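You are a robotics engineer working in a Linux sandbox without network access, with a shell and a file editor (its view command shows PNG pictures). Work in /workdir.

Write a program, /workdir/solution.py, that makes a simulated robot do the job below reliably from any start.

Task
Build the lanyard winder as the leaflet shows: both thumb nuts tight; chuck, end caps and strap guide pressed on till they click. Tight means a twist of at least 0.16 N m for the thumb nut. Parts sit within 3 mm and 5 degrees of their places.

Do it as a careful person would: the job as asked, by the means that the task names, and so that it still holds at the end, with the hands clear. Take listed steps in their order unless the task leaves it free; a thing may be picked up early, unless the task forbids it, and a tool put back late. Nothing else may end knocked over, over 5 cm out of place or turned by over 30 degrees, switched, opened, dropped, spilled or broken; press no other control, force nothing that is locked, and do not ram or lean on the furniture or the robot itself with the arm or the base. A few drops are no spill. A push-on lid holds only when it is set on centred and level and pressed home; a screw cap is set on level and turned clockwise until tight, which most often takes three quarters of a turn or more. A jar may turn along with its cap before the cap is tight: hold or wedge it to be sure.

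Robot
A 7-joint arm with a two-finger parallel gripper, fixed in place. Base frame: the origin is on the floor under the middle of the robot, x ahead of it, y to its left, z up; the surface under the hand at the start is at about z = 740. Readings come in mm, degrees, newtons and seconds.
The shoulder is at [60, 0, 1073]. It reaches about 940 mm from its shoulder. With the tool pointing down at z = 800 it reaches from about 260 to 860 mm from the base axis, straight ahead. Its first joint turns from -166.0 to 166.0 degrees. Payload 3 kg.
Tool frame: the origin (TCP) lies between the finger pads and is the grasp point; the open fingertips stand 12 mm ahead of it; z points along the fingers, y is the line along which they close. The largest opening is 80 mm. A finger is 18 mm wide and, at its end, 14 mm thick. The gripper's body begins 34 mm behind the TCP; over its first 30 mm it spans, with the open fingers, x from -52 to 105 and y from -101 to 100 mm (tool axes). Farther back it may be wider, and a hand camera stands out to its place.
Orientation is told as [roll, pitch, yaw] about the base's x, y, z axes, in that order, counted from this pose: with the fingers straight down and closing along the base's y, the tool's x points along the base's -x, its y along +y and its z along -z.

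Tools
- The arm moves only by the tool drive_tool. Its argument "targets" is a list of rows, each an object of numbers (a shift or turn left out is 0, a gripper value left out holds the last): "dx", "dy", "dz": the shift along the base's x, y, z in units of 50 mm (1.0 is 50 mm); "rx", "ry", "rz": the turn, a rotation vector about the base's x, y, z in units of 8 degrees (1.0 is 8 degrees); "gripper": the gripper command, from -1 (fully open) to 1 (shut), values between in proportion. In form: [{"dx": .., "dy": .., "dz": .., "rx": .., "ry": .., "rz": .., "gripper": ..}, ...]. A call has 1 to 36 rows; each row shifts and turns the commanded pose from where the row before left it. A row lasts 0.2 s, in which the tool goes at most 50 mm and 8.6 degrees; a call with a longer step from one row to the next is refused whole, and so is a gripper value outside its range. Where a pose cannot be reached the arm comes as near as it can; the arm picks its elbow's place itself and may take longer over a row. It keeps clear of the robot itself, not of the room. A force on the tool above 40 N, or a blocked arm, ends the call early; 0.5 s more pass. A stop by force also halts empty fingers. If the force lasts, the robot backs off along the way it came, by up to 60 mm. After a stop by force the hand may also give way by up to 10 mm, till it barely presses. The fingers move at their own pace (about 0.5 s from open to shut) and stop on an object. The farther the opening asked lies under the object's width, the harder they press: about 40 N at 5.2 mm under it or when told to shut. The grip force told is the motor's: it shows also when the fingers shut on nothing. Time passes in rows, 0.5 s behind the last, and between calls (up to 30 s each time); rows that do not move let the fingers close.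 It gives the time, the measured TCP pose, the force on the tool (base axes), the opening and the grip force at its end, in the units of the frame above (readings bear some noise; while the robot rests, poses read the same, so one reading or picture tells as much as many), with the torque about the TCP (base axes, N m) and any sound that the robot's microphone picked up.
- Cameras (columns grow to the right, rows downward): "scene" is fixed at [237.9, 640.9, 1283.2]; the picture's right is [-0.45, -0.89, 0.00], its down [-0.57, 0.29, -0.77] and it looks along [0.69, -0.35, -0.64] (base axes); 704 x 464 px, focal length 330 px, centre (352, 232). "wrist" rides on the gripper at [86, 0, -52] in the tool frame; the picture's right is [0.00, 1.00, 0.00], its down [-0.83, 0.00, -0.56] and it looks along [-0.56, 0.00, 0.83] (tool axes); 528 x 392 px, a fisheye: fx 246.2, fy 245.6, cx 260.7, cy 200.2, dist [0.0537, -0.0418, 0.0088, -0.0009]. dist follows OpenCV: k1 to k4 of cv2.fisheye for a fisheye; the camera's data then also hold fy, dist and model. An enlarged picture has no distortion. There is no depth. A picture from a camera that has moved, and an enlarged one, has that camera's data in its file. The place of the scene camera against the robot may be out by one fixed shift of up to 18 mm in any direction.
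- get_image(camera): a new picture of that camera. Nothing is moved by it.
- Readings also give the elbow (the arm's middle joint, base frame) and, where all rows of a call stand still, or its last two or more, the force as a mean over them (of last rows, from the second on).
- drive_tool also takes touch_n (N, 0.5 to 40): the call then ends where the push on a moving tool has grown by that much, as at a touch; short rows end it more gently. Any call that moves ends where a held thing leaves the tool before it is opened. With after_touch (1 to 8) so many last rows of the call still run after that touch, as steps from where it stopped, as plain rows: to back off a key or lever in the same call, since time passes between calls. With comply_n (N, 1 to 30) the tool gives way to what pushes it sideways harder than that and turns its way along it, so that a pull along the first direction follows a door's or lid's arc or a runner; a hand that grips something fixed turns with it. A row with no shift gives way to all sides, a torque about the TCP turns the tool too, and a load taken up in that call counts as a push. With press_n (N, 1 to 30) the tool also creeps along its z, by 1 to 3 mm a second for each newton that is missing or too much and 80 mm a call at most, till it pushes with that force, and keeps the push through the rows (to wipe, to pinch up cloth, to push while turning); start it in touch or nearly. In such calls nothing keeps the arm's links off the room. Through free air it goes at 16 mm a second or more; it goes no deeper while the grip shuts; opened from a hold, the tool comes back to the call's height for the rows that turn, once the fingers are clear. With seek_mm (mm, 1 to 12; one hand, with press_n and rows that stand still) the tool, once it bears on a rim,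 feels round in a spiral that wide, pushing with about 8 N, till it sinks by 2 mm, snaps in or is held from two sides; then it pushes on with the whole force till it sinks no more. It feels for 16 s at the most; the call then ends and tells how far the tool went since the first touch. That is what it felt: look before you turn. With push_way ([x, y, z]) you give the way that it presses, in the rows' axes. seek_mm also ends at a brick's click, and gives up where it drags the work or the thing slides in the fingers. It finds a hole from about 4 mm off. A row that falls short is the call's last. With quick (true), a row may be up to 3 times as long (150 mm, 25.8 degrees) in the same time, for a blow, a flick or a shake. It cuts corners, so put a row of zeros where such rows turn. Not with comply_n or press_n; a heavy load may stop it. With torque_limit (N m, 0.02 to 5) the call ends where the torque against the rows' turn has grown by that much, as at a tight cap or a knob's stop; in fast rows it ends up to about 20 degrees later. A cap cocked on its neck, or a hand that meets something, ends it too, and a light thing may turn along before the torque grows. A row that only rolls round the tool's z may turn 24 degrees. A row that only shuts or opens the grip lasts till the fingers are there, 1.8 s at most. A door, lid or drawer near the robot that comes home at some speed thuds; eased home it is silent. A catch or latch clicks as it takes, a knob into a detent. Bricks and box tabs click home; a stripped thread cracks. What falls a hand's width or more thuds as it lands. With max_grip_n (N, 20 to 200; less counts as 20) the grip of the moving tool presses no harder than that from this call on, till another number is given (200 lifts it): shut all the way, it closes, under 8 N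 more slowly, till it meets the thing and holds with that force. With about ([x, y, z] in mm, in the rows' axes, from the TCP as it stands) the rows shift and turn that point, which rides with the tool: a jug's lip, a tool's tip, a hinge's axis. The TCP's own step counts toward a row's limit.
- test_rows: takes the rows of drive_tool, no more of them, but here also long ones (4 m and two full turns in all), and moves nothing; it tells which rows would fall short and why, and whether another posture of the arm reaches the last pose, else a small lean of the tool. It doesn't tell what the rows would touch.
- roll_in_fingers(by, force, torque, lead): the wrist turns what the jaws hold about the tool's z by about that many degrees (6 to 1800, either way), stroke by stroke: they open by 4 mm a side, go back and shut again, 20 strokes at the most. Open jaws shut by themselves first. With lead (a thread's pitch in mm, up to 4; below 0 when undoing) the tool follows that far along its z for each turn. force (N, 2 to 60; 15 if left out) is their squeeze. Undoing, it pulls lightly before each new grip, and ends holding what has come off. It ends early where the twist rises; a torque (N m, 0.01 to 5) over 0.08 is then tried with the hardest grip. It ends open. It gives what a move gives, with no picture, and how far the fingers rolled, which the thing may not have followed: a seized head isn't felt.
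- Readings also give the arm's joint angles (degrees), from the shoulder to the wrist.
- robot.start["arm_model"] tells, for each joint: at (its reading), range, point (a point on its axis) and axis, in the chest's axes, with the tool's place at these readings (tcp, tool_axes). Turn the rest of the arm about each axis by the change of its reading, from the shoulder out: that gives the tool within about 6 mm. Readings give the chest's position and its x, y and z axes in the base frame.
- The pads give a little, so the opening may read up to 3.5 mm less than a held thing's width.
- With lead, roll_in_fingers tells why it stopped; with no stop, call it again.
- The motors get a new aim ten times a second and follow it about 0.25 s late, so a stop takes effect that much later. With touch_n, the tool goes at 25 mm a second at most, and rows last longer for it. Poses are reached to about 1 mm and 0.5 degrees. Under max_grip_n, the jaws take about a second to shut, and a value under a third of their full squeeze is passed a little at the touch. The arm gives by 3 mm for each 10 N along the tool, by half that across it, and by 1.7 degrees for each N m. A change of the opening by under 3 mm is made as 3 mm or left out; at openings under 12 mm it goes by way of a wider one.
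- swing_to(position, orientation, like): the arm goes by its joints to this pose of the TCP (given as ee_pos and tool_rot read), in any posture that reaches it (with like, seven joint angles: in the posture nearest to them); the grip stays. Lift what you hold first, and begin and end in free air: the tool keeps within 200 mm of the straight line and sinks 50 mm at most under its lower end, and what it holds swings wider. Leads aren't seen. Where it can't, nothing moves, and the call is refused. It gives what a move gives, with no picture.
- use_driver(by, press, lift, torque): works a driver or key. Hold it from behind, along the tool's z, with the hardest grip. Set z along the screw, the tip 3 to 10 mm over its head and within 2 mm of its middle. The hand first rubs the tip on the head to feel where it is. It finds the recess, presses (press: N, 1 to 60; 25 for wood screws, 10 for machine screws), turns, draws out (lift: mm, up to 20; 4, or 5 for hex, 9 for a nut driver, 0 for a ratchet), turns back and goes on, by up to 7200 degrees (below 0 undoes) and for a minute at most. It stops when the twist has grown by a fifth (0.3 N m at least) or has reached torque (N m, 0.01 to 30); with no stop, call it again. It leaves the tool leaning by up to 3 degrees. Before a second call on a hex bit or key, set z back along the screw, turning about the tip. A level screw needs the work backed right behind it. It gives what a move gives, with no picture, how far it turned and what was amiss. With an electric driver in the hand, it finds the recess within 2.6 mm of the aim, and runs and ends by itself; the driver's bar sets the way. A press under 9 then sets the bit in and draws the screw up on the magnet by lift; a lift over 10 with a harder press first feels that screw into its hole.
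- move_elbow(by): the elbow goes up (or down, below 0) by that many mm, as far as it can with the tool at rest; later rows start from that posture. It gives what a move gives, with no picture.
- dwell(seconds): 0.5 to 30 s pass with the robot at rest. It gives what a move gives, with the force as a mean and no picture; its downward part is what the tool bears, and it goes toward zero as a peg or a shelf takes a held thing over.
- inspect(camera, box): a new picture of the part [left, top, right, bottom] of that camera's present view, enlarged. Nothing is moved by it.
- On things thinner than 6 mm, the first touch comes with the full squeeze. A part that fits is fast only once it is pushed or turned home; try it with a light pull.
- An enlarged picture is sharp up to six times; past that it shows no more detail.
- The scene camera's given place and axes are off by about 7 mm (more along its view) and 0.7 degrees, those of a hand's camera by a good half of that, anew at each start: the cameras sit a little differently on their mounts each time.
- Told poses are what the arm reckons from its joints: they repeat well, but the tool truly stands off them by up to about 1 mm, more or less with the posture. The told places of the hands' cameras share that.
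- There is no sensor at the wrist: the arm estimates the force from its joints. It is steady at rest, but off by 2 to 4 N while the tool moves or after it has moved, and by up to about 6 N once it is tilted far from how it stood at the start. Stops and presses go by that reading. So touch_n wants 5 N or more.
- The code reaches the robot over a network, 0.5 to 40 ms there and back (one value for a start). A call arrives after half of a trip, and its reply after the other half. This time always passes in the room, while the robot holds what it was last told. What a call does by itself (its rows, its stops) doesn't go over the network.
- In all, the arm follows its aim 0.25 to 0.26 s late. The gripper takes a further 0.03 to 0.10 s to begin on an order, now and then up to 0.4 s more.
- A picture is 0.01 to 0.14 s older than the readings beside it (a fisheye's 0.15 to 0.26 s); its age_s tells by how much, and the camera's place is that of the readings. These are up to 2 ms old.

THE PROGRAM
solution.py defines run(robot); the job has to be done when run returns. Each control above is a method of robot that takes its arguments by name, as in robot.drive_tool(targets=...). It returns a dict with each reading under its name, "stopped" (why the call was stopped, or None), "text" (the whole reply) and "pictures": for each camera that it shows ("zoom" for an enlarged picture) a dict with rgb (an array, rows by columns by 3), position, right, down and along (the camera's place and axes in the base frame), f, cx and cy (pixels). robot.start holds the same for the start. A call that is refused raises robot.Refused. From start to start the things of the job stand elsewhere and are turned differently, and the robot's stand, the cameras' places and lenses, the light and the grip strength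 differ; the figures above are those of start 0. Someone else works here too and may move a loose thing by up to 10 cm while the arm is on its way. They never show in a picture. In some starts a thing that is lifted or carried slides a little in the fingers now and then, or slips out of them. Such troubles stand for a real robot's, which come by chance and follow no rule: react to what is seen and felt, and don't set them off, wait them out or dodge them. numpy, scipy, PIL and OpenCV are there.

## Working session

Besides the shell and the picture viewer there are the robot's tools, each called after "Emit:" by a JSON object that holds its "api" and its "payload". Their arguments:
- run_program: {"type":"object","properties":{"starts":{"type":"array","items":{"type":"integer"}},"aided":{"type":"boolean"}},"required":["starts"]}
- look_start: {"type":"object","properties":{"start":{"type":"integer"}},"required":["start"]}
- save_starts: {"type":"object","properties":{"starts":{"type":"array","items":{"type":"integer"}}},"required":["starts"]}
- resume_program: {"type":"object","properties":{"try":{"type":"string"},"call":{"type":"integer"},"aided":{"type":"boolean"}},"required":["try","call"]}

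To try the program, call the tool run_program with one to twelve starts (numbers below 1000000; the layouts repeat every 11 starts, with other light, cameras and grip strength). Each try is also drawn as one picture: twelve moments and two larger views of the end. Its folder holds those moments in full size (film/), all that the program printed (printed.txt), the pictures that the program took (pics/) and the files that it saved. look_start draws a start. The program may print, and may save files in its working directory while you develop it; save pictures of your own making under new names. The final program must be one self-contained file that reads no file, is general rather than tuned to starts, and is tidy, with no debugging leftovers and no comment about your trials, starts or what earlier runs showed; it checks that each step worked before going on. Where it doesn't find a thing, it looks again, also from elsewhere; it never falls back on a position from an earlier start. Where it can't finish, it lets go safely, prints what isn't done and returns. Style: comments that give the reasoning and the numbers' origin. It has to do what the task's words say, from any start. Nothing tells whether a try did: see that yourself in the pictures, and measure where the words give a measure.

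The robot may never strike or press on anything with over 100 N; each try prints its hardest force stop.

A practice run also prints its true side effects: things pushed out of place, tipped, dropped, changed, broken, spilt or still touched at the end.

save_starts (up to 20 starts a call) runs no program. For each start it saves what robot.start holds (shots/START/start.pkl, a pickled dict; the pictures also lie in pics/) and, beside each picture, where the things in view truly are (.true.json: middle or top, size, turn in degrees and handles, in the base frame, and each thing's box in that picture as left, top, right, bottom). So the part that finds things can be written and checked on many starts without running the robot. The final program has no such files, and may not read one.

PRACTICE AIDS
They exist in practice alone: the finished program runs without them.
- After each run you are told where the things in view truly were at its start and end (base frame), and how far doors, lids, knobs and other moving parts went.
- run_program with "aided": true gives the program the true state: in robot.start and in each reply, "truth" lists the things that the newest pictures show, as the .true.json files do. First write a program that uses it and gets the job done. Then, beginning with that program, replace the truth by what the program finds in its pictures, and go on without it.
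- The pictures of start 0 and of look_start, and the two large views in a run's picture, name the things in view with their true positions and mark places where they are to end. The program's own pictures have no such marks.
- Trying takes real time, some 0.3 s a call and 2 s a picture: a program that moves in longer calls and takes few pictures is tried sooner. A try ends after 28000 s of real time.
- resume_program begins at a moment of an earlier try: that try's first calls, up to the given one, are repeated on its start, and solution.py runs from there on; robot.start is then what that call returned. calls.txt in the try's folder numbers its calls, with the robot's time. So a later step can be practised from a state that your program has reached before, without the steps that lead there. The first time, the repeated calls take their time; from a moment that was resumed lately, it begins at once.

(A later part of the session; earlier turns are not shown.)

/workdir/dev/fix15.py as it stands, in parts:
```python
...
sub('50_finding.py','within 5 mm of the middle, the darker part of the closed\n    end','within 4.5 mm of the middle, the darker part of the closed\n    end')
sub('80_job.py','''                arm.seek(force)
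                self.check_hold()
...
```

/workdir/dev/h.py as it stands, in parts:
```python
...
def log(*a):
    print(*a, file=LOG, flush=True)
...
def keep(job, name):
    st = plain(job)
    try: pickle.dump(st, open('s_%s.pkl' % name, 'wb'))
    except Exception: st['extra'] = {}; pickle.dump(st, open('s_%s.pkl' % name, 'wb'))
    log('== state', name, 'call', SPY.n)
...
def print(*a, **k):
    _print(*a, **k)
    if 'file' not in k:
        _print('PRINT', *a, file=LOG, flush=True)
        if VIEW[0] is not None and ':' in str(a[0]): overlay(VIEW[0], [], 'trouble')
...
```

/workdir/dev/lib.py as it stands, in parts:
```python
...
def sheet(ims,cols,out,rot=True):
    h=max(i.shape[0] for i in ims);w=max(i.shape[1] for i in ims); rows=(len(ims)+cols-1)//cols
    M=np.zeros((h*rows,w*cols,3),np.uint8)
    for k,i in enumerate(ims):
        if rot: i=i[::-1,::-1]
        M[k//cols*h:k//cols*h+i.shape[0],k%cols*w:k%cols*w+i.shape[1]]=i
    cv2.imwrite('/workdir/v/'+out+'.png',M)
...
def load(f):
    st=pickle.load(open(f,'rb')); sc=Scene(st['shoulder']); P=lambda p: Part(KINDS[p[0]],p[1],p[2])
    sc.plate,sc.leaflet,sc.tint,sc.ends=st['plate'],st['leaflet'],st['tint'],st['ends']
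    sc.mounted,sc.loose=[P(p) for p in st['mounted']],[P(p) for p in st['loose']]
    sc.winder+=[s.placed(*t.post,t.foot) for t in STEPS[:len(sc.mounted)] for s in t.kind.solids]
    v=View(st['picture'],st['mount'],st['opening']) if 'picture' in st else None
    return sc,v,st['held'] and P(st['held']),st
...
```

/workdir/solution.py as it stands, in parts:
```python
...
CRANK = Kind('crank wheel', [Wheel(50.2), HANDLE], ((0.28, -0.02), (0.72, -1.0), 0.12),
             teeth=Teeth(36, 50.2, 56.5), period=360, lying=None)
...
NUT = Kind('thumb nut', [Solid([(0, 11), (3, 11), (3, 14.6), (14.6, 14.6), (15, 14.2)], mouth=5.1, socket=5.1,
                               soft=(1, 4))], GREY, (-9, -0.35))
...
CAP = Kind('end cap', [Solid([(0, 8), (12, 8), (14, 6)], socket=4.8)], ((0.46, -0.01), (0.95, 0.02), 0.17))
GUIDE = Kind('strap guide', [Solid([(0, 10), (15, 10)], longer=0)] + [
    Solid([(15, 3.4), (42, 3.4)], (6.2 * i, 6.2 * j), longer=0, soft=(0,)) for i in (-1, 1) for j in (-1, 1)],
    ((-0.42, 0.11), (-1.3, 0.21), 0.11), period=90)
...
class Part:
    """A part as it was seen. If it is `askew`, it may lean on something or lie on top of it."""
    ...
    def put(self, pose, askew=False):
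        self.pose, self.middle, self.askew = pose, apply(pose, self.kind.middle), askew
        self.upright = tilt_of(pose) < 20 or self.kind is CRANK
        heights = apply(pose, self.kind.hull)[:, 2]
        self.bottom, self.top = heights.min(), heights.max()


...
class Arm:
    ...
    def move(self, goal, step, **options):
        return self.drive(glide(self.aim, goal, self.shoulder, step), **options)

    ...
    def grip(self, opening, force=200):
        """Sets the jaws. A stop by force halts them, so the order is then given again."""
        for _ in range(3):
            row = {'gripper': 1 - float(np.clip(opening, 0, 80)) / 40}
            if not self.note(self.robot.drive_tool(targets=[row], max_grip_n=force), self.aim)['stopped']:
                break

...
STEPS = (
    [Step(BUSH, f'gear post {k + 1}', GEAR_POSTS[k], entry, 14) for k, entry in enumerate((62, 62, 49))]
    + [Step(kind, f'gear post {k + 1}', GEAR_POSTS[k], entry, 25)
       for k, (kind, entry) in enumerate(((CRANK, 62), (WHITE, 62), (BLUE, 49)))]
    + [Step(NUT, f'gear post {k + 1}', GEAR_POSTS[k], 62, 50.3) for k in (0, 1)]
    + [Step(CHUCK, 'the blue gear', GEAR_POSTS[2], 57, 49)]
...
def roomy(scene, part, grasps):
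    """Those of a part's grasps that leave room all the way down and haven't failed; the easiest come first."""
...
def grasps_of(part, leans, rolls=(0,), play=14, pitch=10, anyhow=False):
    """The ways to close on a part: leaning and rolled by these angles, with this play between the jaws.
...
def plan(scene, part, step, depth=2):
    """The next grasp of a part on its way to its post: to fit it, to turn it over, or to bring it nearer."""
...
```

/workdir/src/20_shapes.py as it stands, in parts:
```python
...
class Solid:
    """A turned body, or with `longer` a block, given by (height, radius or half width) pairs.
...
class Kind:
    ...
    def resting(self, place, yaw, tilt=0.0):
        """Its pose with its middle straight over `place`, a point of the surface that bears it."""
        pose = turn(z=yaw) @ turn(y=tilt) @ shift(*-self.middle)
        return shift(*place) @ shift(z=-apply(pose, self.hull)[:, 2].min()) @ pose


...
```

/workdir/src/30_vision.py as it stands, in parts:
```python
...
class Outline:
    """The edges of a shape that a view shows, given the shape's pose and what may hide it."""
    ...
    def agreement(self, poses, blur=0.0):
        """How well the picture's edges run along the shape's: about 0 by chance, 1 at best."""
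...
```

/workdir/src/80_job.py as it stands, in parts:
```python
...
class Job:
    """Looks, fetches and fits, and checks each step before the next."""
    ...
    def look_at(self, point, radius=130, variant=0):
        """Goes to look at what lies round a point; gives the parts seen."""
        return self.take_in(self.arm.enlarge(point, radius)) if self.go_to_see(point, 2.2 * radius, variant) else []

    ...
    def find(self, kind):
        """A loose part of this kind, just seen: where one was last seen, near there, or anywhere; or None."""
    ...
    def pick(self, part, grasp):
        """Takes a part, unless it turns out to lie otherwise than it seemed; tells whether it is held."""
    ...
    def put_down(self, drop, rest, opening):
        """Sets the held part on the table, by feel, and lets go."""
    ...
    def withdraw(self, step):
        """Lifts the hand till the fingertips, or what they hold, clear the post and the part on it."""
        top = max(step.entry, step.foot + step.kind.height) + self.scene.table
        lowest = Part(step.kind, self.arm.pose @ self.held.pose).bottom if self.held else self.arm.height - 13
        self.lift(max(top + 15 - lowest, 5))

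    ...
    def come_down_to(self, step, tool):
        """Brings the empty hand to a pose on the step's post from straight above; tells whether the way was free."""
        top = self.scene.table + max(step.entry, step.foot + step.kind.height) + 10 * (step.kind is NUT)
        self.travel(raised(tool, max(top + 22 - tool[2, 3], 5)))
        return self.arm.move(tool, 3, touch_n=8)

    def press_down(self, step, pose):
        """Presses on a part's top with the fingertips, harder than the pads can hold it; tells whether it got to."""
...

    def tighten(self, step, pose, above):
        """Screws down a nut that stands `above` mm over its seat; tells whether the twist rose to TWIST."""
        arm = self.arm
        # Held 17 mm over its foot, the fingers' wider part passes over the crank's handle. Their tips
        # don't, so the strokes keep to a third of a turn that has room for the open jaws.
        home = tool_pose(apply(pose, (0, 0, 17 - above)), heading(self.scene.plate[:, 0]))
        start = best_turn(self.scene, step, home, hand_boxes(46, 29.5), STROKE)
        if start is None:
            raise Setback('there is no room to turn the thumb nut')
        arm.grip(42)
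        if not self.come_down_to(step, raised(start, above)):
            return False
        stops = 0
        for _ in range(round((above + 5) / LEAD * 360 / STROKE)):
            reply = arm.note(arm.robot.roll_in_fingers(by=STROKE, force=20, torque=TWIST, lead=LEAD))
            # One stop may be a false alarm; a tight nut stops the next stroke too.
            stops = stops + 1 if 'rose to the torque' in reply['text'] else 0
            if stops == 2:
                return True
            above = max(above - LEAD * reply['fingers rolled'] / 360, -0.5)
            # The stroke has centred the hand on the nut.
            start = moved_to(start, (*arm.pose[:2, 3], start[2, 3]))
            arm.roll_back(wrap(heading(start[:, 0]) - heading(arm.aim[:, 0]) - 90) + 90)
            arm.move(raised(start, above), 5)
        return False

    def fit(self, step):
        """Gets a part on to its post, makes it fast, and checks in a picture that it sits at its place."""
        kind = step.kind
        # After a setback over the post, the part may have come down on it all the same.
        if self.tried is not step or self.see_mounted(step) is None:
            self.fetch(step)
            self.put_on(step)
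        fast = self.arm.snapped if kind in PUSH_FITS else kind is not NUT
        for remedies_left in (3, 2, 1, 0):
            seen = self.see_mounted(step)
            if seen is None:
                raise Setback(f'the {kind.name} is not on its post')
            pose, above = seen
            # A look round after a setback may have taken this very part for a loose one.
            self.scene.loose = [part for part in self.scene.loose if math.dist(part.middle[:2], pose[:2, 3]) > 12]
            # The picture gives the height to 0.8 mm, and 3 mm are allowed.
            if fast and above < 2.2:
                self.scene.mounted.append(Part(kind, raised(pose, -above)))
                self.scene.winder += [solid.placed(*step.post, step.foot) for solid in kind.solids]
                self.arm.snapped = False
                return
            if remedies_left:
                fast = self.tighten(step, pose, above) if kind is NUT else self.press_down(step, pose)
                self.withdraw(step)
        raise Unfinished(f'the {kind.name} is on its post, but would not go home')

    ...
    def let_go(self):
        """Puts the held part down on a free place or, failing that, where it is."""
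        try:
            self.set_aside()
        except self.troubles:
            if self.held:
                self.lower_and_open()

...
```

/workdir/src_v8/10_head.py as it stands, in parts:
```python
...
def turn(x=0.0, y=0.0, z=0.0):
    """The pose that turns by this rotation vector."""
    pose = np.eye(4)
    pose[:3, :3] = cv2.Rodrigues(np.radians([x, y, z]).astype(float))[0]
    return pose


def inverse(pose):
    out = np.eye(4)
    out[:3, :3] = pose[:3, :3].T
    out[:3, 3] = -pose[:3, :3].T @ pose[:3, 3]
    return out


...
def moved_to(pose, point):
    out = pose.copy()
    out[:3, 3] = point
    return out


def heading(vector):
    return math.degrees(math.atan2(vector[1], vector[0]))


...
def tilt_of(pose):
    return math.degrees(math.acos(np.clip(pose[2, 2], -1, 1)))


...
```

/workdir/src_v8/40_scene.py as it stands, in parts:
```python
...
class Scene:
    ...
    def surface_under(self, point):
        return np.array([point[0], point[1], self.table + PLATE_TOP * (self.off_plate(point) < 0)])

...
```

View /workdir/v/ends.png

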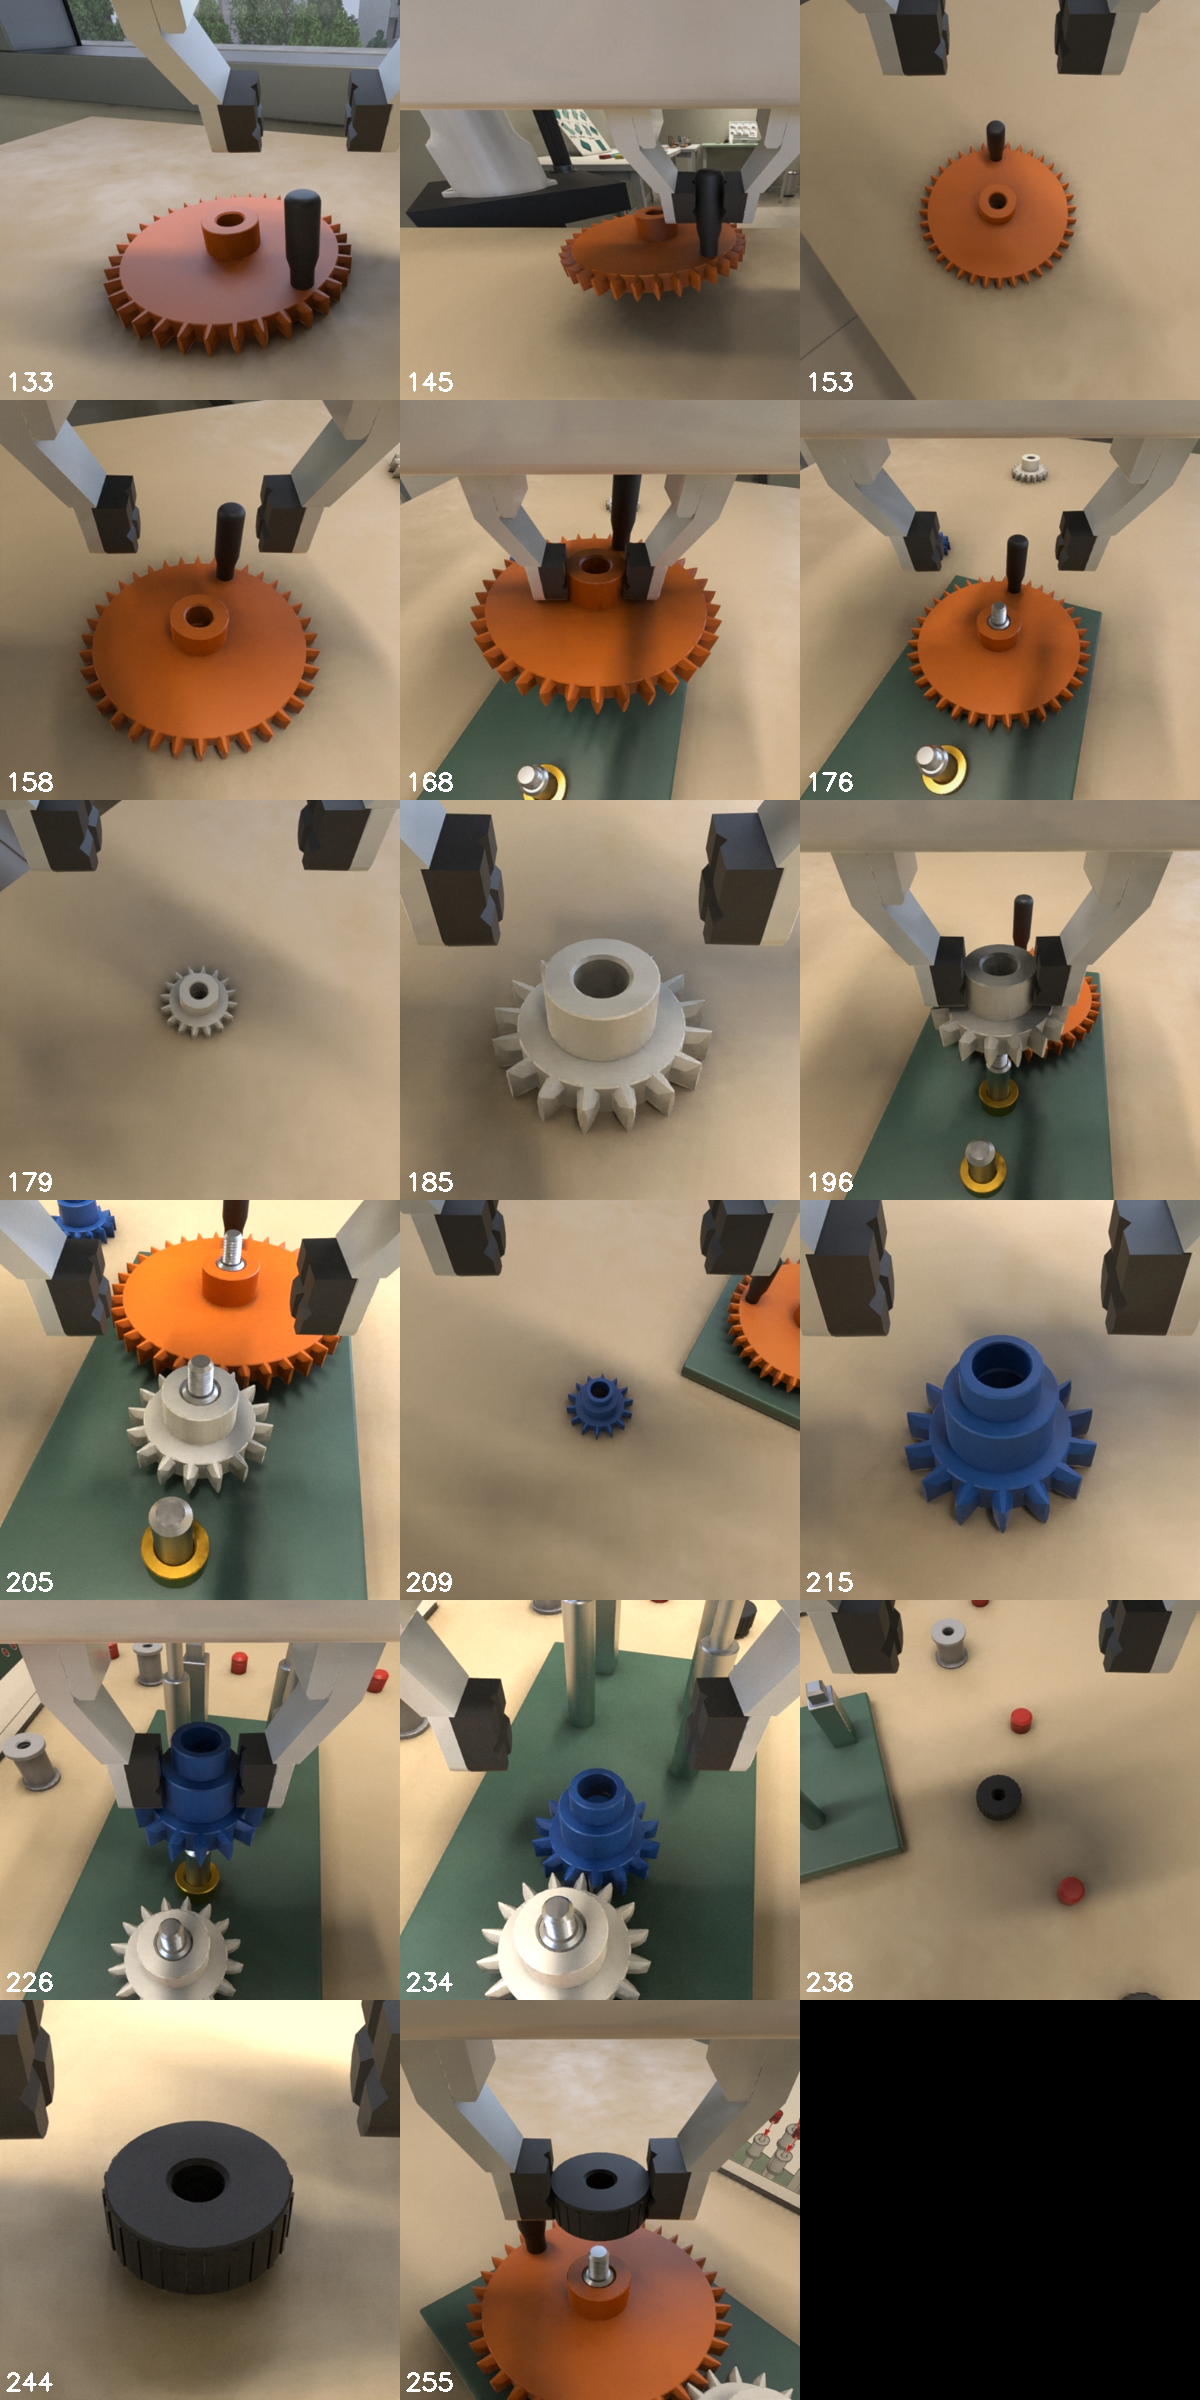

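```bash
cd /workdir && cat > dev/fix17.py <<'E'
import sys; sys.path.insert(0,'dev'); from ed import sub
sub('80_job.py','''    def tighten(self, step, pose, above):''','''    def turn_wheel(self, step, pose, angle):
        """Turns the crank wheel on its post by an angle, with a light hold on its hub."""
        arm, wheel = self.arm, Part(step.kind, pose)
        for grasp in roomy(self.scene, wheel, grasps_of(wheel, (0,)))[:1]:
            arm.grip(grasp.opening)
            if self.come_down_to(step, grasp.tool):
                arm.grip(0, 20)
                arm.move(moved_to(turn(z=angle) @ arm.aim, arm.aim[:3, 3]), 3)
                arm.grip(grasp.opening, 20)

    def tighten(self, step, pose, above):''')
sub('80_job.py','''            # The picture gives the height to 0.8 mm, and 3 mm are allowed.
            if fast and above < 2.2:
''','''            # The crank wheel may swing by some degrees as it is let go; the leaflet has its handle along the plate.
            swing = heading((inverse(self.scene.plate) @ pose)[:, 0])
            if kind is CRANK and abs(swing) > 1.5 and remedies_left > 1:
                self.turn_wheel(step, pose, -swing)
            # The picture gives the height to 0.8 mm, and 3 mm are allowed.
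            elif fast and above < 2.2:
''')
sub('80_job.py','''            if remedies_left:
                fast = self.tighten(step, pose, above) if kind is NUT else self.press_down(step, pose)
                self.withdraw(step)
''','''            elif remedies_left:
                fast = self.tighten(step, pose, above) if kind is NUT else self.press_down(step, pose)
            self.withdraw(step)
''')
E
python dev/fix17.py
cat > dev/inv.py <<'E'
# before a nut, cap or the guide is fitted, the robot itself stands one on its head; the crank is let go turned
FOOL = [None]
_loc = locate
def locate(view, kind, poses, slack, swing, others):
    fool, FOOL[0] = FOOL[0], None
    try: pose, e = _loc(view, kind, poses, slack, swing, others)
    finally: FOOL[0] = fool
    return (pose @ kind.end_for_end if kind is fool else pose), e
_sh = Job.see_held
Job.see_held = lambda self, view: 1.0 if FOOL[0] else _sh(self, view)
def overturn(job, step):
    kind = FOOL[0] = step.kind
    for p in job.scene.loose:
        if p.kind is kind: p.put(p.pose @ kind.end_for_end)
    try:
        part = job.find(kind)
        for _ in range(6):
            if part.upright: print('OVERTURNED', kind.name); break
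            grasp = plan(job.scene, part, step)
            if grasp is None: break
            if job.pick(part, grasp):
                job.put_down(grasp.drop, grasp.rest, grasp.opening)
                spot = job.scene.loose[-1].middle
                part = min([p for p in job.look_at(spot) if p.kind is kind], key=lambda p: math.dist(p.middle, spot))
    except job.troubles as e:
        print('overturn', e)
    finally:
        FOOL[0] = None
        for p in job.scene.loose + [job.held] * bool(job.held):
            if p.kind is kind: p.put(p.pose @ kind.end_for_end)
    if job.held: job.let_go()
_fit = Job.fit; DONE = set()
def fit(self, step):
    if step.kind in (NUT, CAP, GUIDE) and step not in DONE:
        DONE.add(step); overturn(self, step); keep(self, 'over%d' % STEPS.index(step))
    return _fit(self, step)
Job.fit = fit
_sl = Job.slide_on
def slide_on(self, step, seat):
    _sl(self, step, seat)
    if step.kind is CRANK:
        a = self.arm; ax = a.aim @ self.held.pose
        a.move(ax @ turn(z=(4, -4, 7, -9)[int(a.reply['clock']) % 4]) @ inverse(self.held.pose), 3)
Job.slide_on = slide_on
_att = attitudes
def attitudes(view, scene, kind, point, slack, others=()):
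    if slack != 6: return _att(view, scene, kind, point, slack, others)
    r = list(_att(view, scene, kind, point, slack, others)); log('attitudes', kind.name, 'FOOL' * bool(FOOL[0]), [(round(tilt_of(p)), round(float(e), 2)) for p, e, h in r]); return r
E
./build.sh dev/h.py dev/inv.py && python -m pyflakes solution.py | head; python -c "import ast;ast.parse(open('solution.py').read())"; grep -n "def heading" -A3 src/10_head.py
```

```text
2370 solution.py
74:def heading(vector):
75-    return math.degrees(math.atan2(vector[1], vector[0]))
76-
77-
python3.13: No module named pyflakes
```

Emit:
{"api": "run_program", "payload": {"starts": [220,235,241]}}

```text
start 220: the program ran to its end; ended at 2152 s after 1364 calls; force stops 0; side effects: none; picture: runs/048_start220/film.png
truly, at the start (base frame, mm): brass bush middle [638.0, 246.0, 745.0], turned -23.0 degrees; brass bush middle [513.0, -21.0, 745.0], turned -148.0 degrees; brass bush middle [752.0, 237.0, 745.0], turned 12.0 degrees; crank wheel middle [520.0, 312.0, 765.0], turned -171.0 degrees; white gear middle [660.0, 355.0, 752.0], turned 151.0 degrees; blue gear middle [629.0, 488.0, 756.0], turned 36.0 degrees; guide roller middle [503.0, -458.0, 754.0], turned -123.0 degrees; guide roller middle [624.0, -283.0, 754.0], turned 19.0 degrees; guide roller middle [502.0, -270.0, 754.0], turned 95.0 degrees; thumb nut middle [386.0, -165.0, 747.0], turned -88.0 degrees; thumb nut middle [452.0, -63.0, 747.0], turned 31.0 degrees; card chuck middle [711.0, -530.0, 752.0], turned -66.0 degrees; end cap middle [435.0, 70.0, 747.0], turned 94.0 degrees; end cap middle [513.0, -127.0, 747.0], turned -100.0 degrees; end cap middle [460.0, -393.0, 747.0], turned -166.0 degrees;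 strap guide middle [720.0, -437.0, 750.0], turned 114.0 degrees
truly, at the end (base frame, mm): crank wheel middle [619.0, 120.0, 790.0], turned -89.0 degrees; white gear middle [620.0, 42.0, 777.0], turned -148.0 degrees; blue gear middle [619.0, -4.0, 781.0], turned -88.0 degrees; guide roller middle [590.0, -116.0, 826.0], turned -33.0 degrees; guide roller middle [590.0, -67.0, 826.0], turned 69.0 degrees; guide roller middle [647.0, -91.0, 826.0], turned 115.0 degrees; thumb nut middle [619.0, 41.0, 797.0], turned -26.0 degrees; thumb nut middle [619.0, 120.0, 797.0], turned -42.0 degrees; card chuck middle [619.0, -4.0, 810.0], turned -90.0 degrees; end cap middle [648.0, -91.0, 848.0], turned -52.0 degrees; end cap middle [590.0, -67.0, 848.0], turned -6.0 degrees; end cap middle [590.0, -115.0, 848.0], turned -180.0 degrees; strap guide middle [648.0, -143.0, 821.0], turned -180.0 degrees; winder base middle [619.0, 10.0, 795.0], turned -90.0 degrees; winder leaflet middle [882.0, 6.0, 873.0], turned -89.0 degrees
overturn the thumb nut is no longer where it was seen
OVERTURNED end cap
OVERTURNED end cap
OVERTURNED end cap
OVERTURNED strap guide
The winder is built: every part was seen on its seat, the nuts are tight and the push fits are home.
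real 2186 cpu 157

start 235: the program ran to its end; ended at 2139 s after 1310 calls; force stops 0; side effects: none; picture: runs/048_start235/film.png
truly, at the start (base frame, mm): brass bush middle [463.0, 216.0, 745.0], turned -148.0 degrees; brass bush middle [441.0, 11.0, 745.0], turned -2.0 degrees; brass bush middle [718.0, 268.0, 745.0], turned -5.0 degrees; crank wheel middle [824.0, 417.0, 765.0], turned -38.0 degrees; white gear middle [580.0, 412.0, 752.0], turned -96.0 degrees; blue gear middle [573.0, 554.0, 756.0], turned -33.0 degrees; guide roller middle [785.0, -166.0, 754.0], turned 2.0 degrees; guide roller middle [642.0, -195.0, 754.0], turned -2.0 degrees; guide roller middle [589.0, -213.0, 754.0], turned 135.0 degrees; thumb nut middle [495.0, -73.0, 747.0], turned 39.0 degrees; thumb nut middle [665.0, -433.0, 747.0], turned -77.0 degrees; card chuck middle [471.0, -294.0, 752.0], turned 165.0 degrees; end cap middle [744.0, -103.0, 747.0], turned 128.0 degrees; end cap middle [561.0, -410.0, 747.0], turned 5.0 degrees; strap guide middle [698.0, -365.0, 750.0], turned 38.0 degrees
truly, at the end (base frame, mm): crank wheel middle [619.0, 170.0, 790.0], turned -90.0 degrees; white gear middle [620.0, 92.0, 777.0], turned -53.0 degrees; blue gear middle [620.0, 46.0, 781.0], turned -171.0 degrees; guide roller middle [590.0, -65.0, 826.0], turned 52.0 degrees; guide roller middle [590.0, -17.0, 826.0], turned 8.0 degrees; guide roller middle [648.0, -41.0, 826.0], turned 155.0 degrees; thumb nut middle [620.0, 170.0, 797.0], turned -10.0 degrees; thumb nut middle [620.0, 91.0, 797.0], turned 45.0 degrees; card chuck middle [620.0, 46.0, 810.0], turned -90.0 degrees; end cap middle [648.0, -41.0, 848.0], turned -55.0 degrees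; end cap middle [590.0, -17.0, 848.0], turned -108.0 degrees; end cap middle [590.0, -65.0, 848.0], turned 50.0 degrees; strap guide middle [648.0, -93.0, 821.0], turned -180.0 degrees; winder base middle [620.0, 60.0, 795.0], turned -90.0 degrees; winder leaflet middle [885.0, 102.0, 873.0], turned -90.0 degrees
crank wheel on gear post 1: the crank wheel is no longer where it was seen
OVERTURNED thumb nut
OVERTURNED end cap
OVERTURNED end cap
OVERTURNED end cap
OVERTURNED strap guide
The winder is built: every part was seen on its seat, the nuts are tight and the push fits are home.
real 2159 cpu 145

start 241: the program ran to its end; ended at 873 s after 511 calls; force stops 0; side effects: none; picture: runs/048_start241/film.png
truly, at the start (base frame, mm): brass bush middle [607.0, 547.0, 745.0], turned 121.0 degrees; brass bush middle [538.0, 493.0, 745.0], turned 51.0 degrees; brass bush middle [456.0, 294.0, 745.0], turned -134.0 degrees; crank wheel middle [725.0, 449.0, 765.0], turned 173.0 degrees; white gear middle [380.0, 281.0, 752.0], turned 62.0 degrees; blue gear middle [709.0, 601.0, 756.0], turned -4.0 degrees; guide roller middle [722.0, -123.0, 754.0], turned 107.0 degrees; guide roller middle [663.0, -122.0, 754.0], turned -88.0 degrees; guide roller middle [745.0, 69.0, 754.0], turned -9.0 degrees; thumb nut middle [402.0, -230.0, 747.0], turned 140.0 degrees; thumb nut middle [511.0, 60.0, 747.0], turned 6.0 degrees; card chuck middle [760.0, -228.0, 752.0], turned -158.0 degrees; end cap middle [492.0, -20.0, 747.0], turned -64.0 degrees; end cap middle [472.0, -138.0, 747.0], turned -11.0 degrees; end cap middle [461.0, -243.0, 747.0], turned -64.0 degrees; strap guide middle [657.0, -211.0, 750.0], turned -146.0 degrees
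truly, at the end (base frame, mm): crank wheel middle [620.0, 220.0, 790.0], turned -89.0 degrees; white gear middle [620.0, 142.0, 777.0], turned 101.0 degrees; blue gear middle [620.0, 96.0, 781.0], turned 67.0 degrees; guide roller middle [722.0, -123.0, 754.0], turned 107.0 degrees; guide roller middle [663.0, -122.0, 754.0], turned -88.0 degrees; guide roller middle [745.0, 69.0, 754.0], turned -9.0 degrees; thumb nut middle [402.0, -230.0, 747.0], turned 140.0 degrees; thumb nut middle [620.0, 220.0, 797.0], turned -111.0 degrees; card chuck middle [760.0, -228.0, 752.0], turned -158.0 degrees; end cap middle [492.0, -20.0, 747.0], turned -64.0 degrees; end cap middle [472.0, -138.0, 747.0], turned -11.0 degrees; end cap middle [461.0, -243.0, 747.0], turned -64.0 degrees; strap guide middle [657.0, -211.0, 750.0], turned -146.0 degrees; winder base middle [620.0, 110.0, 795.0], turned -90.0 degrees; winder leaflet middle [885.0, 131.0, 873.0], turned -92.0 degrees
OVERTURNED thumb nut
Stopped: the thumb nut is on its post, but would not go home. Not done: thumb nut on gear post 1; thumb nut on gear post 2; chuck on the blue gear; roller on roller post 1; roller on roller post 2; roller on roller post 3; end cap on roller post 1; end cap on roller post 2; end cap on roller post 3; strap guide on the square post
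real 840 cpu 75
```

```bash
cd /workdir && for s in 220 235 241; do echo "#### $s"; sed -n '/===== crank/,/done3/p' runs/048_start$s/log.txt | grep "see_held\|see_mounted"; sed -n '/done5/,/done7/p' runs/048_start$s/log.txt | grep -v "^  #\|winder_in\|== state\|picked\|aim reset" | sed 's/np.float64//g' | awk '/take_in/{ if (match($0,/\(.thumb nut[^)]*\)/)) print "  ", substr($0,RSTART,RLENGTH); next} {print}' | cut -c1-120; done
```

```text
#### 220
see_held 0.6006918897045327 shift [ 0.2   0.06 -0.08] turn [-0.05 -0.28  0.47]
see_mounted uvz [-109.69    0.01   25.32] tilt 0.0 yaw 4.0 above 0.16 agree 0.56
see_mounted uvz [-109.76   -0.21   25.16] tilt 0.0 yaw 0.5 above -0.04 agree 0.62
   ('thumb nut', [452.0, -62.0, 748.0], 180, (1.3)
pick thumb nut [452.22 -62.5  747.85] lean 21 cost 13 drop
attitudes thumb nut FOOL [(180, 0.63), (90, 0.19), (0, 0.27)]
   ('thumb nut', [512.0, 345.0, 755.0], 90, (1.01)
pick thumb nut [511.59 344.68 754.95] lean 6 cost 9 drop
attitudes thumb nut FOOL [(180, 0.21), (90, 0.47), (0, 0.2)]
pick thumb nut [513.13 348.44 755.33] lean 45 cost 15 drop
attitudes thumb nut FOOL [(180, 0.22), (90, 0.71), (0, 0.13)]
pick thumb nut [510.77 344.99 755.21] lean 6 cost 9 drop
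attitudes thumb nut FOOL [(180, 0.21), (90, 0.66), (0, 0.19)]
   ('thumb nut', [506.0, 337.0, 748.0], 180, (1.15)
pick thumb nut [505.53 337.48 747.83] lean 21 cost 10 drop
attitudes thumb nut FOOL [(180, 0.04), (90, 0.15), (0, 0.03)]
PRINT overturn the thumb nut is no longer where it was seen
===== thumb nut on gear post 1 real 381 cpu 71
   ('thumb nut', [451.0, 356.0, 748.0], 0, (1.12)
pick thumb nut [451.19 356.3  747.86] lean 0 cost 9 
attitudes thumb nut  [(0, 0.69), (90, 0.26), (180, 0.73)]
see_held 0.6837962106207083 shift [ 0.31 -0.    0.59] turn [ 0.01  1.94 -0.  ]
lined up thumb nut on gear post 1 uvz [-109.64   -0.23   50.54] tilt 0.0 yaw 80.1 home z 808.5
see_mounted uvz [-109.45   -0.42   54.3 ] tilt 0.0 yaw 0.1 above 3.66 agree 0.72
see_mounted uvz [-109.75   -0.8    47.03] tilt 0.0 yaw 0.0 above -3.35 agree 0.69
see_mounted uvz [-109.32   -0.55   50.58] tilt 0.0 yaw 0.1 above -0.41 agree 0.35
see_mounted uvz [-109.55   -1.07   47.98] tilt 0.0 yaw 0.2 above -2.70 agree 0.73
   ('thumb nut', [387.0, -164.0, 748.0], 180, (1.2)
pick thumb nut [ 386.67 -164.5   747.85] lean 21 cost 13 drop
attitudes thumb nut FOOL [(180, 0.68), (90, 0.2), (0, 0.29)]
   ('thumb nut', [517.0, 341.0, 755.0], 90, (1.0)
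pick thumb nut [516.62 341.23 754.95] lean 6 cost 8 drop
attitudes thumb nut FOOL [(180, 0.24), (90, 0.57), (0, 0.15)]
pick thumb nut [518.38 343.46 756.  ] lean 45 cost 14 drop
attitudes thumb nut FOOL [(180, 0.21), (90, 0.67), (0, 0.18)]
pick thumb nut [516.1  341.08 755.13] lean 6 cost 8 drop
attitudes thumb nut FOOL [(180, 0.24), (90, 0.6), (0, 0.19)]
pick thumb nut [518.14 343.91 755.56] lean 45 cost 14 drop
attitudes thumb nut FOOL [(180, 0.22), (90, 0.69), (0, 0.18)]
pick thumb nut [515.69 341.16 755.14] lean 6 cost 8 drop
attitudes thumb nut FOOL [(180, 0.24), (90, 0.54), (0, 0.2)]
===== thumb nut on gear post 2 real 812 cpu 82
   ('thumb nut', [517.0, 341.0, 755.0], 90, (1.03)
pick thumb nut [516.66 341.13 754.95] lean 45 cost 15 drop
attitudes thumb nut  [(0, 0.11), (90, 0.69), (180, 0.11)]
see_held 0.745638542521486 shift [ 0.18  0.03 -0.05] turn [-0.03 -0.01  0.03]
   ('thumb nut', [510.0, 339.0, 748.0], 0, (1.26)
pick thumb nut [509.87 339.02 747.86] lean 0 cost 8 
attitudes thumb nut  [(0, 0.75), (90, 0.37), (180, 0.32)]
see_held 0.7914020407781721 shift [-0.08 -0.02 -0.12] turn [-0.02  0.27  0.  ]
lined up thumb nut on gear post 2 uvz [-31.08  -0.74  50.49] tilt 0.0 yaw 80.2 home z 808.1
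see_mounted uvz [-31.16  -0.75  58.22] tilt 0.0 yaw 0.1 above 7.55 agree 0.88
see_mounted uvz [-30.96  -0.38  50.58] tilt 0.0 yaw 0.2 above 0.32 agree 0.81
#### 235
see_held 0.5497173670283103 shift [ 0.07 -0.1  -0.29] turn [0.38 0.15 0.77]
see_held 0.589385204291376 shift [ 0.32 -0.07 -0.18] turn [ 0.16  0.13 -0.7 ]
see_mounted uvz [-110.55   -0.13   25.62] tilt 0.0 yaw -3.9 above 0.16 agree 0.62
see_mounted uvz [-109.89   -0.46   25.21] tilt 0.0 yaw -0.5 above 0.17 agree 0.59
   ('thumb nut', [495.0, -73.0, 748.0], 180, (1.15)
pick thumb nut [494.99 -73.1  747.57] lean 42 cost 16 drop
attitudes thumb nut FOOL [(180, 0.81), (90, 0.35), (0, 0.39)]
   ('thumb nut', [452.0, 352.0, 748.0], 180, (1.26)
pick thumb nut [451.93 352.46 747.58] lean 21 cost 10 drop
attitudes thumb nut FOOL [(180, 0.6), (90, 0.22), (0, 0.27)]
   ('thumb nut', [480.0, 364.0, 755.0], 90, (0.97)
pick thumb nut [480.03 364.17 754.68] lean 6 cost 9 drop
attitudes thumb nut FOOL [(180, 0.21), (90, 0.62), (0, 0.18)]
   ('thumb nut', [480.0, 358.0, 748.0], 180, (1.21)
pick thumb nut [480.46 358.14 747.54] lean 21 cost 10 drop
attitudes thumb nut FOOL [(180, 0.4), (90, 0.16), (0, 0.61)]
PRINT OVERTURNED thumb nut
===== thumb nut on gear post 1 real 463 cpu 63
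   ('thumb nut', [481.0, 358.0, 748.0], 0, (1.21)
pick thumb nut [480.63 358.22 747.55] lean 0 cost 8 
attitudes thumb nut  [(0, 0.59), (90, 0.22), (180, 0.67)]
pick thumb nut [480.93 358.43 748.33] lean 21 cost 10 drop
attitudes thumb nut  [(0, 0.5), (90, 0.13), (180, 0.6)]
see_held 0.7147901503325427 shift [ 0.28 -0.21  0.75] turn [ 0.05  0.57 -0.02]
   ('thumb nut', [493.0, 395.0, 748.0], 0, (1.3)
pick thumb nut [493.28 394.81 747.56] lean 0 cost 7 
attitudes thumb nut  [(0, 0.67), (90, 0.3), (180, 0.3)]
see_held 0.8018421212415004 shift [ 0.17 -0.13  0.07] turn [0.02 0.63 0.  ]
lined up thumb nut on gear post 1 uvz [-110.25   -0.39   50.13] tilt 0.0 yaw 80.0 home z 807.0
see_mounted uvz [-110.01   -0.41   57.83] tilt 0.0 yaw -0.0 above 7.53 agree 0.88
see_mounted uvz [-110.     -0.22   50.44] tilt 0.0 yaw 0.0 above -0.02 agree 0.78
   ('thumb nut', [665.0, -433.0, 748.0], 180, (1.2)
pick thumb nut [ 664.63 -433.23  747.59] lean 3 cost 2 drop
attitudes thumb nut FOOL [(180, 0.69), (90, 0.21), (0, 0.19)]
   ('thumb nut', [476.0, 344.0, 748.0], 180, (1.24)
pick thumb nut [475.74 343.76 747.58] lean 21 cost 10 drop
attitudes thumb nut FOOL [(180, 0.6), (90, 0.19), (0, 0.24)]
   ('thumb nut', [477.0, 364.0, 755.0], 90, (0.94)
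pick thumb nut [477.2  363.79 754.68] lean 6 cost 9 drop
attitudes thumb nut FOOL [(180, 0.29), (90, 0.6), (0, 0.17)]
pick thumb nut [478.28 366.15 755.53] lean 45 cost 14 drop
attitudes thumb nut FOOL [(180, 0.12), (90, 0.65), (0, 0.25)]
pick thumb nut [477.8  363.22 754.82] lean 6 cost 9 drop
attitudes thumb nut FOOL [(180, 0.25), (90, 0.55), (0, 0.19)]
pick thumb nut [478.23 366.19 755.87] lean 45 cost 14 drop
attitudes thumb nut FOOL [(180, 0.24), (90, 0.69), (0, 0.14)]
===== thumb nut on gear post 2 real 949 cpu 80
   ('thumb nut', [477.0, 364.0, 755.0], 90, (1.04)
pick thumb nut [477.33 363.8  754.67] lean 45 cost 16 drop
attitudes thumb nut  [(0, 0.14), (90, 0.59), (180, 0.21)]
see_held 0.7402152046051724 shift [ 0.74  0.13 -0.56] turn [-0.11  0.04  0.11]
   ('thumb nut', [481.0, 361.0, 748.0], 0, (1.28)
pick thumb nut [481.22 361.37 747.57] lean 0 cost 8 
attitudes thumb nut  [(0, 0.72), (90, 0.3), (180, 0.3)]
see_held 0.7421595433217729 shift [ 0.33 -0.06  0.13] turn [-0.    0.81  0.  ]
lined up thumb nut on gear post 2 uvz [-31.46  -0.67  50.41] tilt 0.0 yaw 80.1 home z 808.1
see_mounted uvz [-31.35  -0.61  57.87] tilt 0.0 yaw -0.0 above 7.63 agree 0.87
see_mounted uvz [-31.63  -0.01  50.24] tilt 0.0 yaw 0.1 above 0.04 agree 0.73
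#### 241
see_held 0.528221680516865 shift [ 0.11 -0.12 -0.17] turn [0.11 0.35 0.26]
see_mounted uvz [-109.93    0.8    24.97] tilt 0.0 yaw 4.0 above 0.08 agree 0.62
see_mounted uvz [-109.74    0.14   25.28] tilt 0.0 yaw 0.8 above 0.18 agree 0.54
   ('thumb nut', [511.0, 60.0, 748.0], 180, (1.26)
pick thumb nut [511.37  60.49 747.58] lean 42 cost 35 drop
attitudes thumb nut FOOL [(180, 0.84), (90, 0.23), (0, 0.41)]
   ('thumb nut', [430.0, 397.0, 748.0], 180, (1.19)
pick thumb nut [429.85 396.94 747.59] lean 21 cost 10 drop
attitudes thumb nut FOOL [(180, 0.57), (90, 0.23), (0, 0.29)]
   ('thumb nut', [446.0, 388.0, 748.0], 180, (1.24)
pick thumb nut [446.07 388.48 747.58] lean 21 cost 10 drop
attitudes thumb nut FOOL [(180, 0.56), (90, 0.2), (0, 0.3)]
   ('thumb nut', [457.0, 416.0, 755.0], 90, (0.96)
pick thumb nut [456.79 415.72 754.69] lean 6 cost 8 drop
attitudes thumb nut FOOL [(180, 0.29), (90, 0.62), (0, 0.23)]
   ('thumb nut', [448.0, 407.0, 748.0], 180, (1.18)
pick thumb nut [448.14 407.08 747.56] lean 21 cost 10 drop
attitudes thumb nut FOOL [(180, 0.51), (90, 0.12), (0, 0.66)]
PRINT OVERTURNED thumb nut
===== thumb nut on gear post 1 real 461 cpu 71
   ('thumb nut', [448.0, 407.0, 748.0], 0, (1.2)
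pick thumb nut [448.22 407.13 747.58] lean 0 cost 7 
attitudes thumb nut  [(0, 0.65), (90, 0.24), (180, 0.72)]
see_held 0.6841891699403327 shift [-1.41 -0.3   1.54] turn [0.01 1.03 0.  ]
lined up thumb nut on gear post 1 uvz [-110.06    0.05   50.49] tilt 0.0 yaw 70.1 home z 809.1
see_mounted uvz [-109.81   -0.16   52.7 ] tilt 0.0 yaw 0.1 above 2.11 agree 0.27
see_mounted uvz [-110.1     0.01   53.26] tilt 0.0 yaw 0.2 above 2.65 agree 0.50
see_mounted uvz [-110.19    0.29   48.15] tilt 0.0 yaw 0.1 above -1.87 agree 0.31
see_mounted uvz [-109.52   -0.4    47.42] tilt 0.0 yaw 0.2 above -3.17 agree 0.76
see_mounted uvz [-110.26    0.13   49.  ] tilt 0.0 yaw 0.1 above -0.79 agree 0.29
see_mounted uvz [-109.44   -0.11   46.94] tilt 0.0 yaw 0.1 above -3.62 agree 0.68
see_mounted uvz [-110.31    0.11   48.98] tilt 0.0 yaw 0.1 above -0.83 agree 0.29
see_mounted uvz [-109.25   -0.19   47.31] tilt 0.0 yaw 0.2 above -3.44 agree 0.74
PRINT Stopped: the thumb nut is on its post, but would not go home. Not done: thumb nut on gear post 1; thumb nut on gea
PRINT real 840 cpu 75
```

```bash
cd /workdir
cat > dev/t53.py <<'E'
exec(open('/workdir/dev/lib.py').read())
import os,re
jobs=[]
for lf in sorted(glob.glob('runs/0[234]*/log.txt')):
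    d=os.path.dirname(lf); cur=None; prev=None
    for l in open(lf):
        m=re.match(r'pick thumb nut \[(.*?)\]',l)
        if m: cur=np.array(m[1].split(),float); continue
        m=re.match(r'  #(\d+) inspect',l)
        if m:
            f='%s/v%03d_z.pkl'%(d,int(m[1]))
            if cur is not None and os.path.exists(f): jobs.append((f,prev,cur))
            cur=None; prev=f
        if l.startswith(('picked','PRINT')): cur=None
BOSS=[Solid([(0,9.5),(4,9.5)],soft=(1,))]
def one(j):
    o=[]
    for f in j[:2]:
        try: sc,v,_,st=load(f)
        except Exception: return None
        pl=sc.surface_under(j[2]); r=[locate(v,NUT,[NUT.resting(pl,0,t)],7,0,[]) for t in (0,180)]
        o+=[v.focal[0]/np.linalg.norm(v.camera[:3,3]-j[2]),r[0][1],r[1][1],Outline(v,BOSS,r[1][0]).agreement([r[1][0]])[0]]
    return j[0],o
from multiprocessing import Pool
R=[r for r in Pool(2).map(one,jobs) if r and max(r[1][1:3])>.42]
O=np.array([r[1] for r in R]); inv=O[:,1]-O[:,2]<.1
for r,i in zip(R,inv):
    if i: print(r[0][5:],np.array(r[1]))
U=O[~inv]; print(len(U))
for name,x in (('near margin',U[:,1]-U[:,2]),('near boss',U[:,3]),('far margin',(U[:,5]-U[:,6])[U[:,5]>.4]),('far boss',U[:,7][U[:,5]>.4])): print(name,np.percentile(x,(0,5,50,95,100)))
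fs=sorted(glob.glob('runs/048_start220/o*_seat.png'),key=lambda g:int(os.path.basename(g)[1:-9]))
sheet([cv2.resize(cv2.imread(f),(400,400)) for f in fs[10:14]],4,'a',rot=False)
E
python dev/t53.py; cat runs/0[234]*/log.txt | grep see_mounted | awk '$NF>0.36 {print $(NF-2)}' | sort -n | head -20 | tr '\n' ' '; cat runs/0[234]*/log.txt | grep -c see_mounted
```

```text
035_start113/v538_z.pkl [7.7  0.65 0.77 0.69 1.92 0.74 0.71 0.5 ]
048_start220/v308_z.pkl [7.93 0.45 0.74 0.54 2.   0.7  0.7  0.56]
048_start235/v349_z.pkl [7.78 0.18 0.64 0.53 1.91 0.83 0.81 0.62]
048_start235/v359_z.pkl [7.59 0.45 0.66 0.46 1.91 0.8  0.8  0.61]
048_start235/v366_z.pkl [7.8  0.19 0.62 0.51 7.62 0.43 0.67 0.52]
048_start241/v368_z.pkl [7.74 0.47 0.69 0.7  1.93 0.79 0.79 0.6 ]
048_start241/v379_z.pkl [7.63 0.66 0.72 0.58 1.92 0.8  0.8  0.59]
79
near margin [0.24 0.3  0.46 0.61 0.64]
near boss [-0.06 -0.02  0.01  0.2   0.29]
far margin [0.22 0.23 0.29 0.34 0.35]
far boss [-0.17 -0.07 -0.    0.05  0.08]
-3.62 -3.44 -3.35 -3.17 -3.12 -2.99 -2.70 -2.23 -2.19 -1.12 -1.09 -1.08 -1.07 -1.06 -1.01 -1.00 -0.97 -0.96 -0.93 -0.92 1529
```

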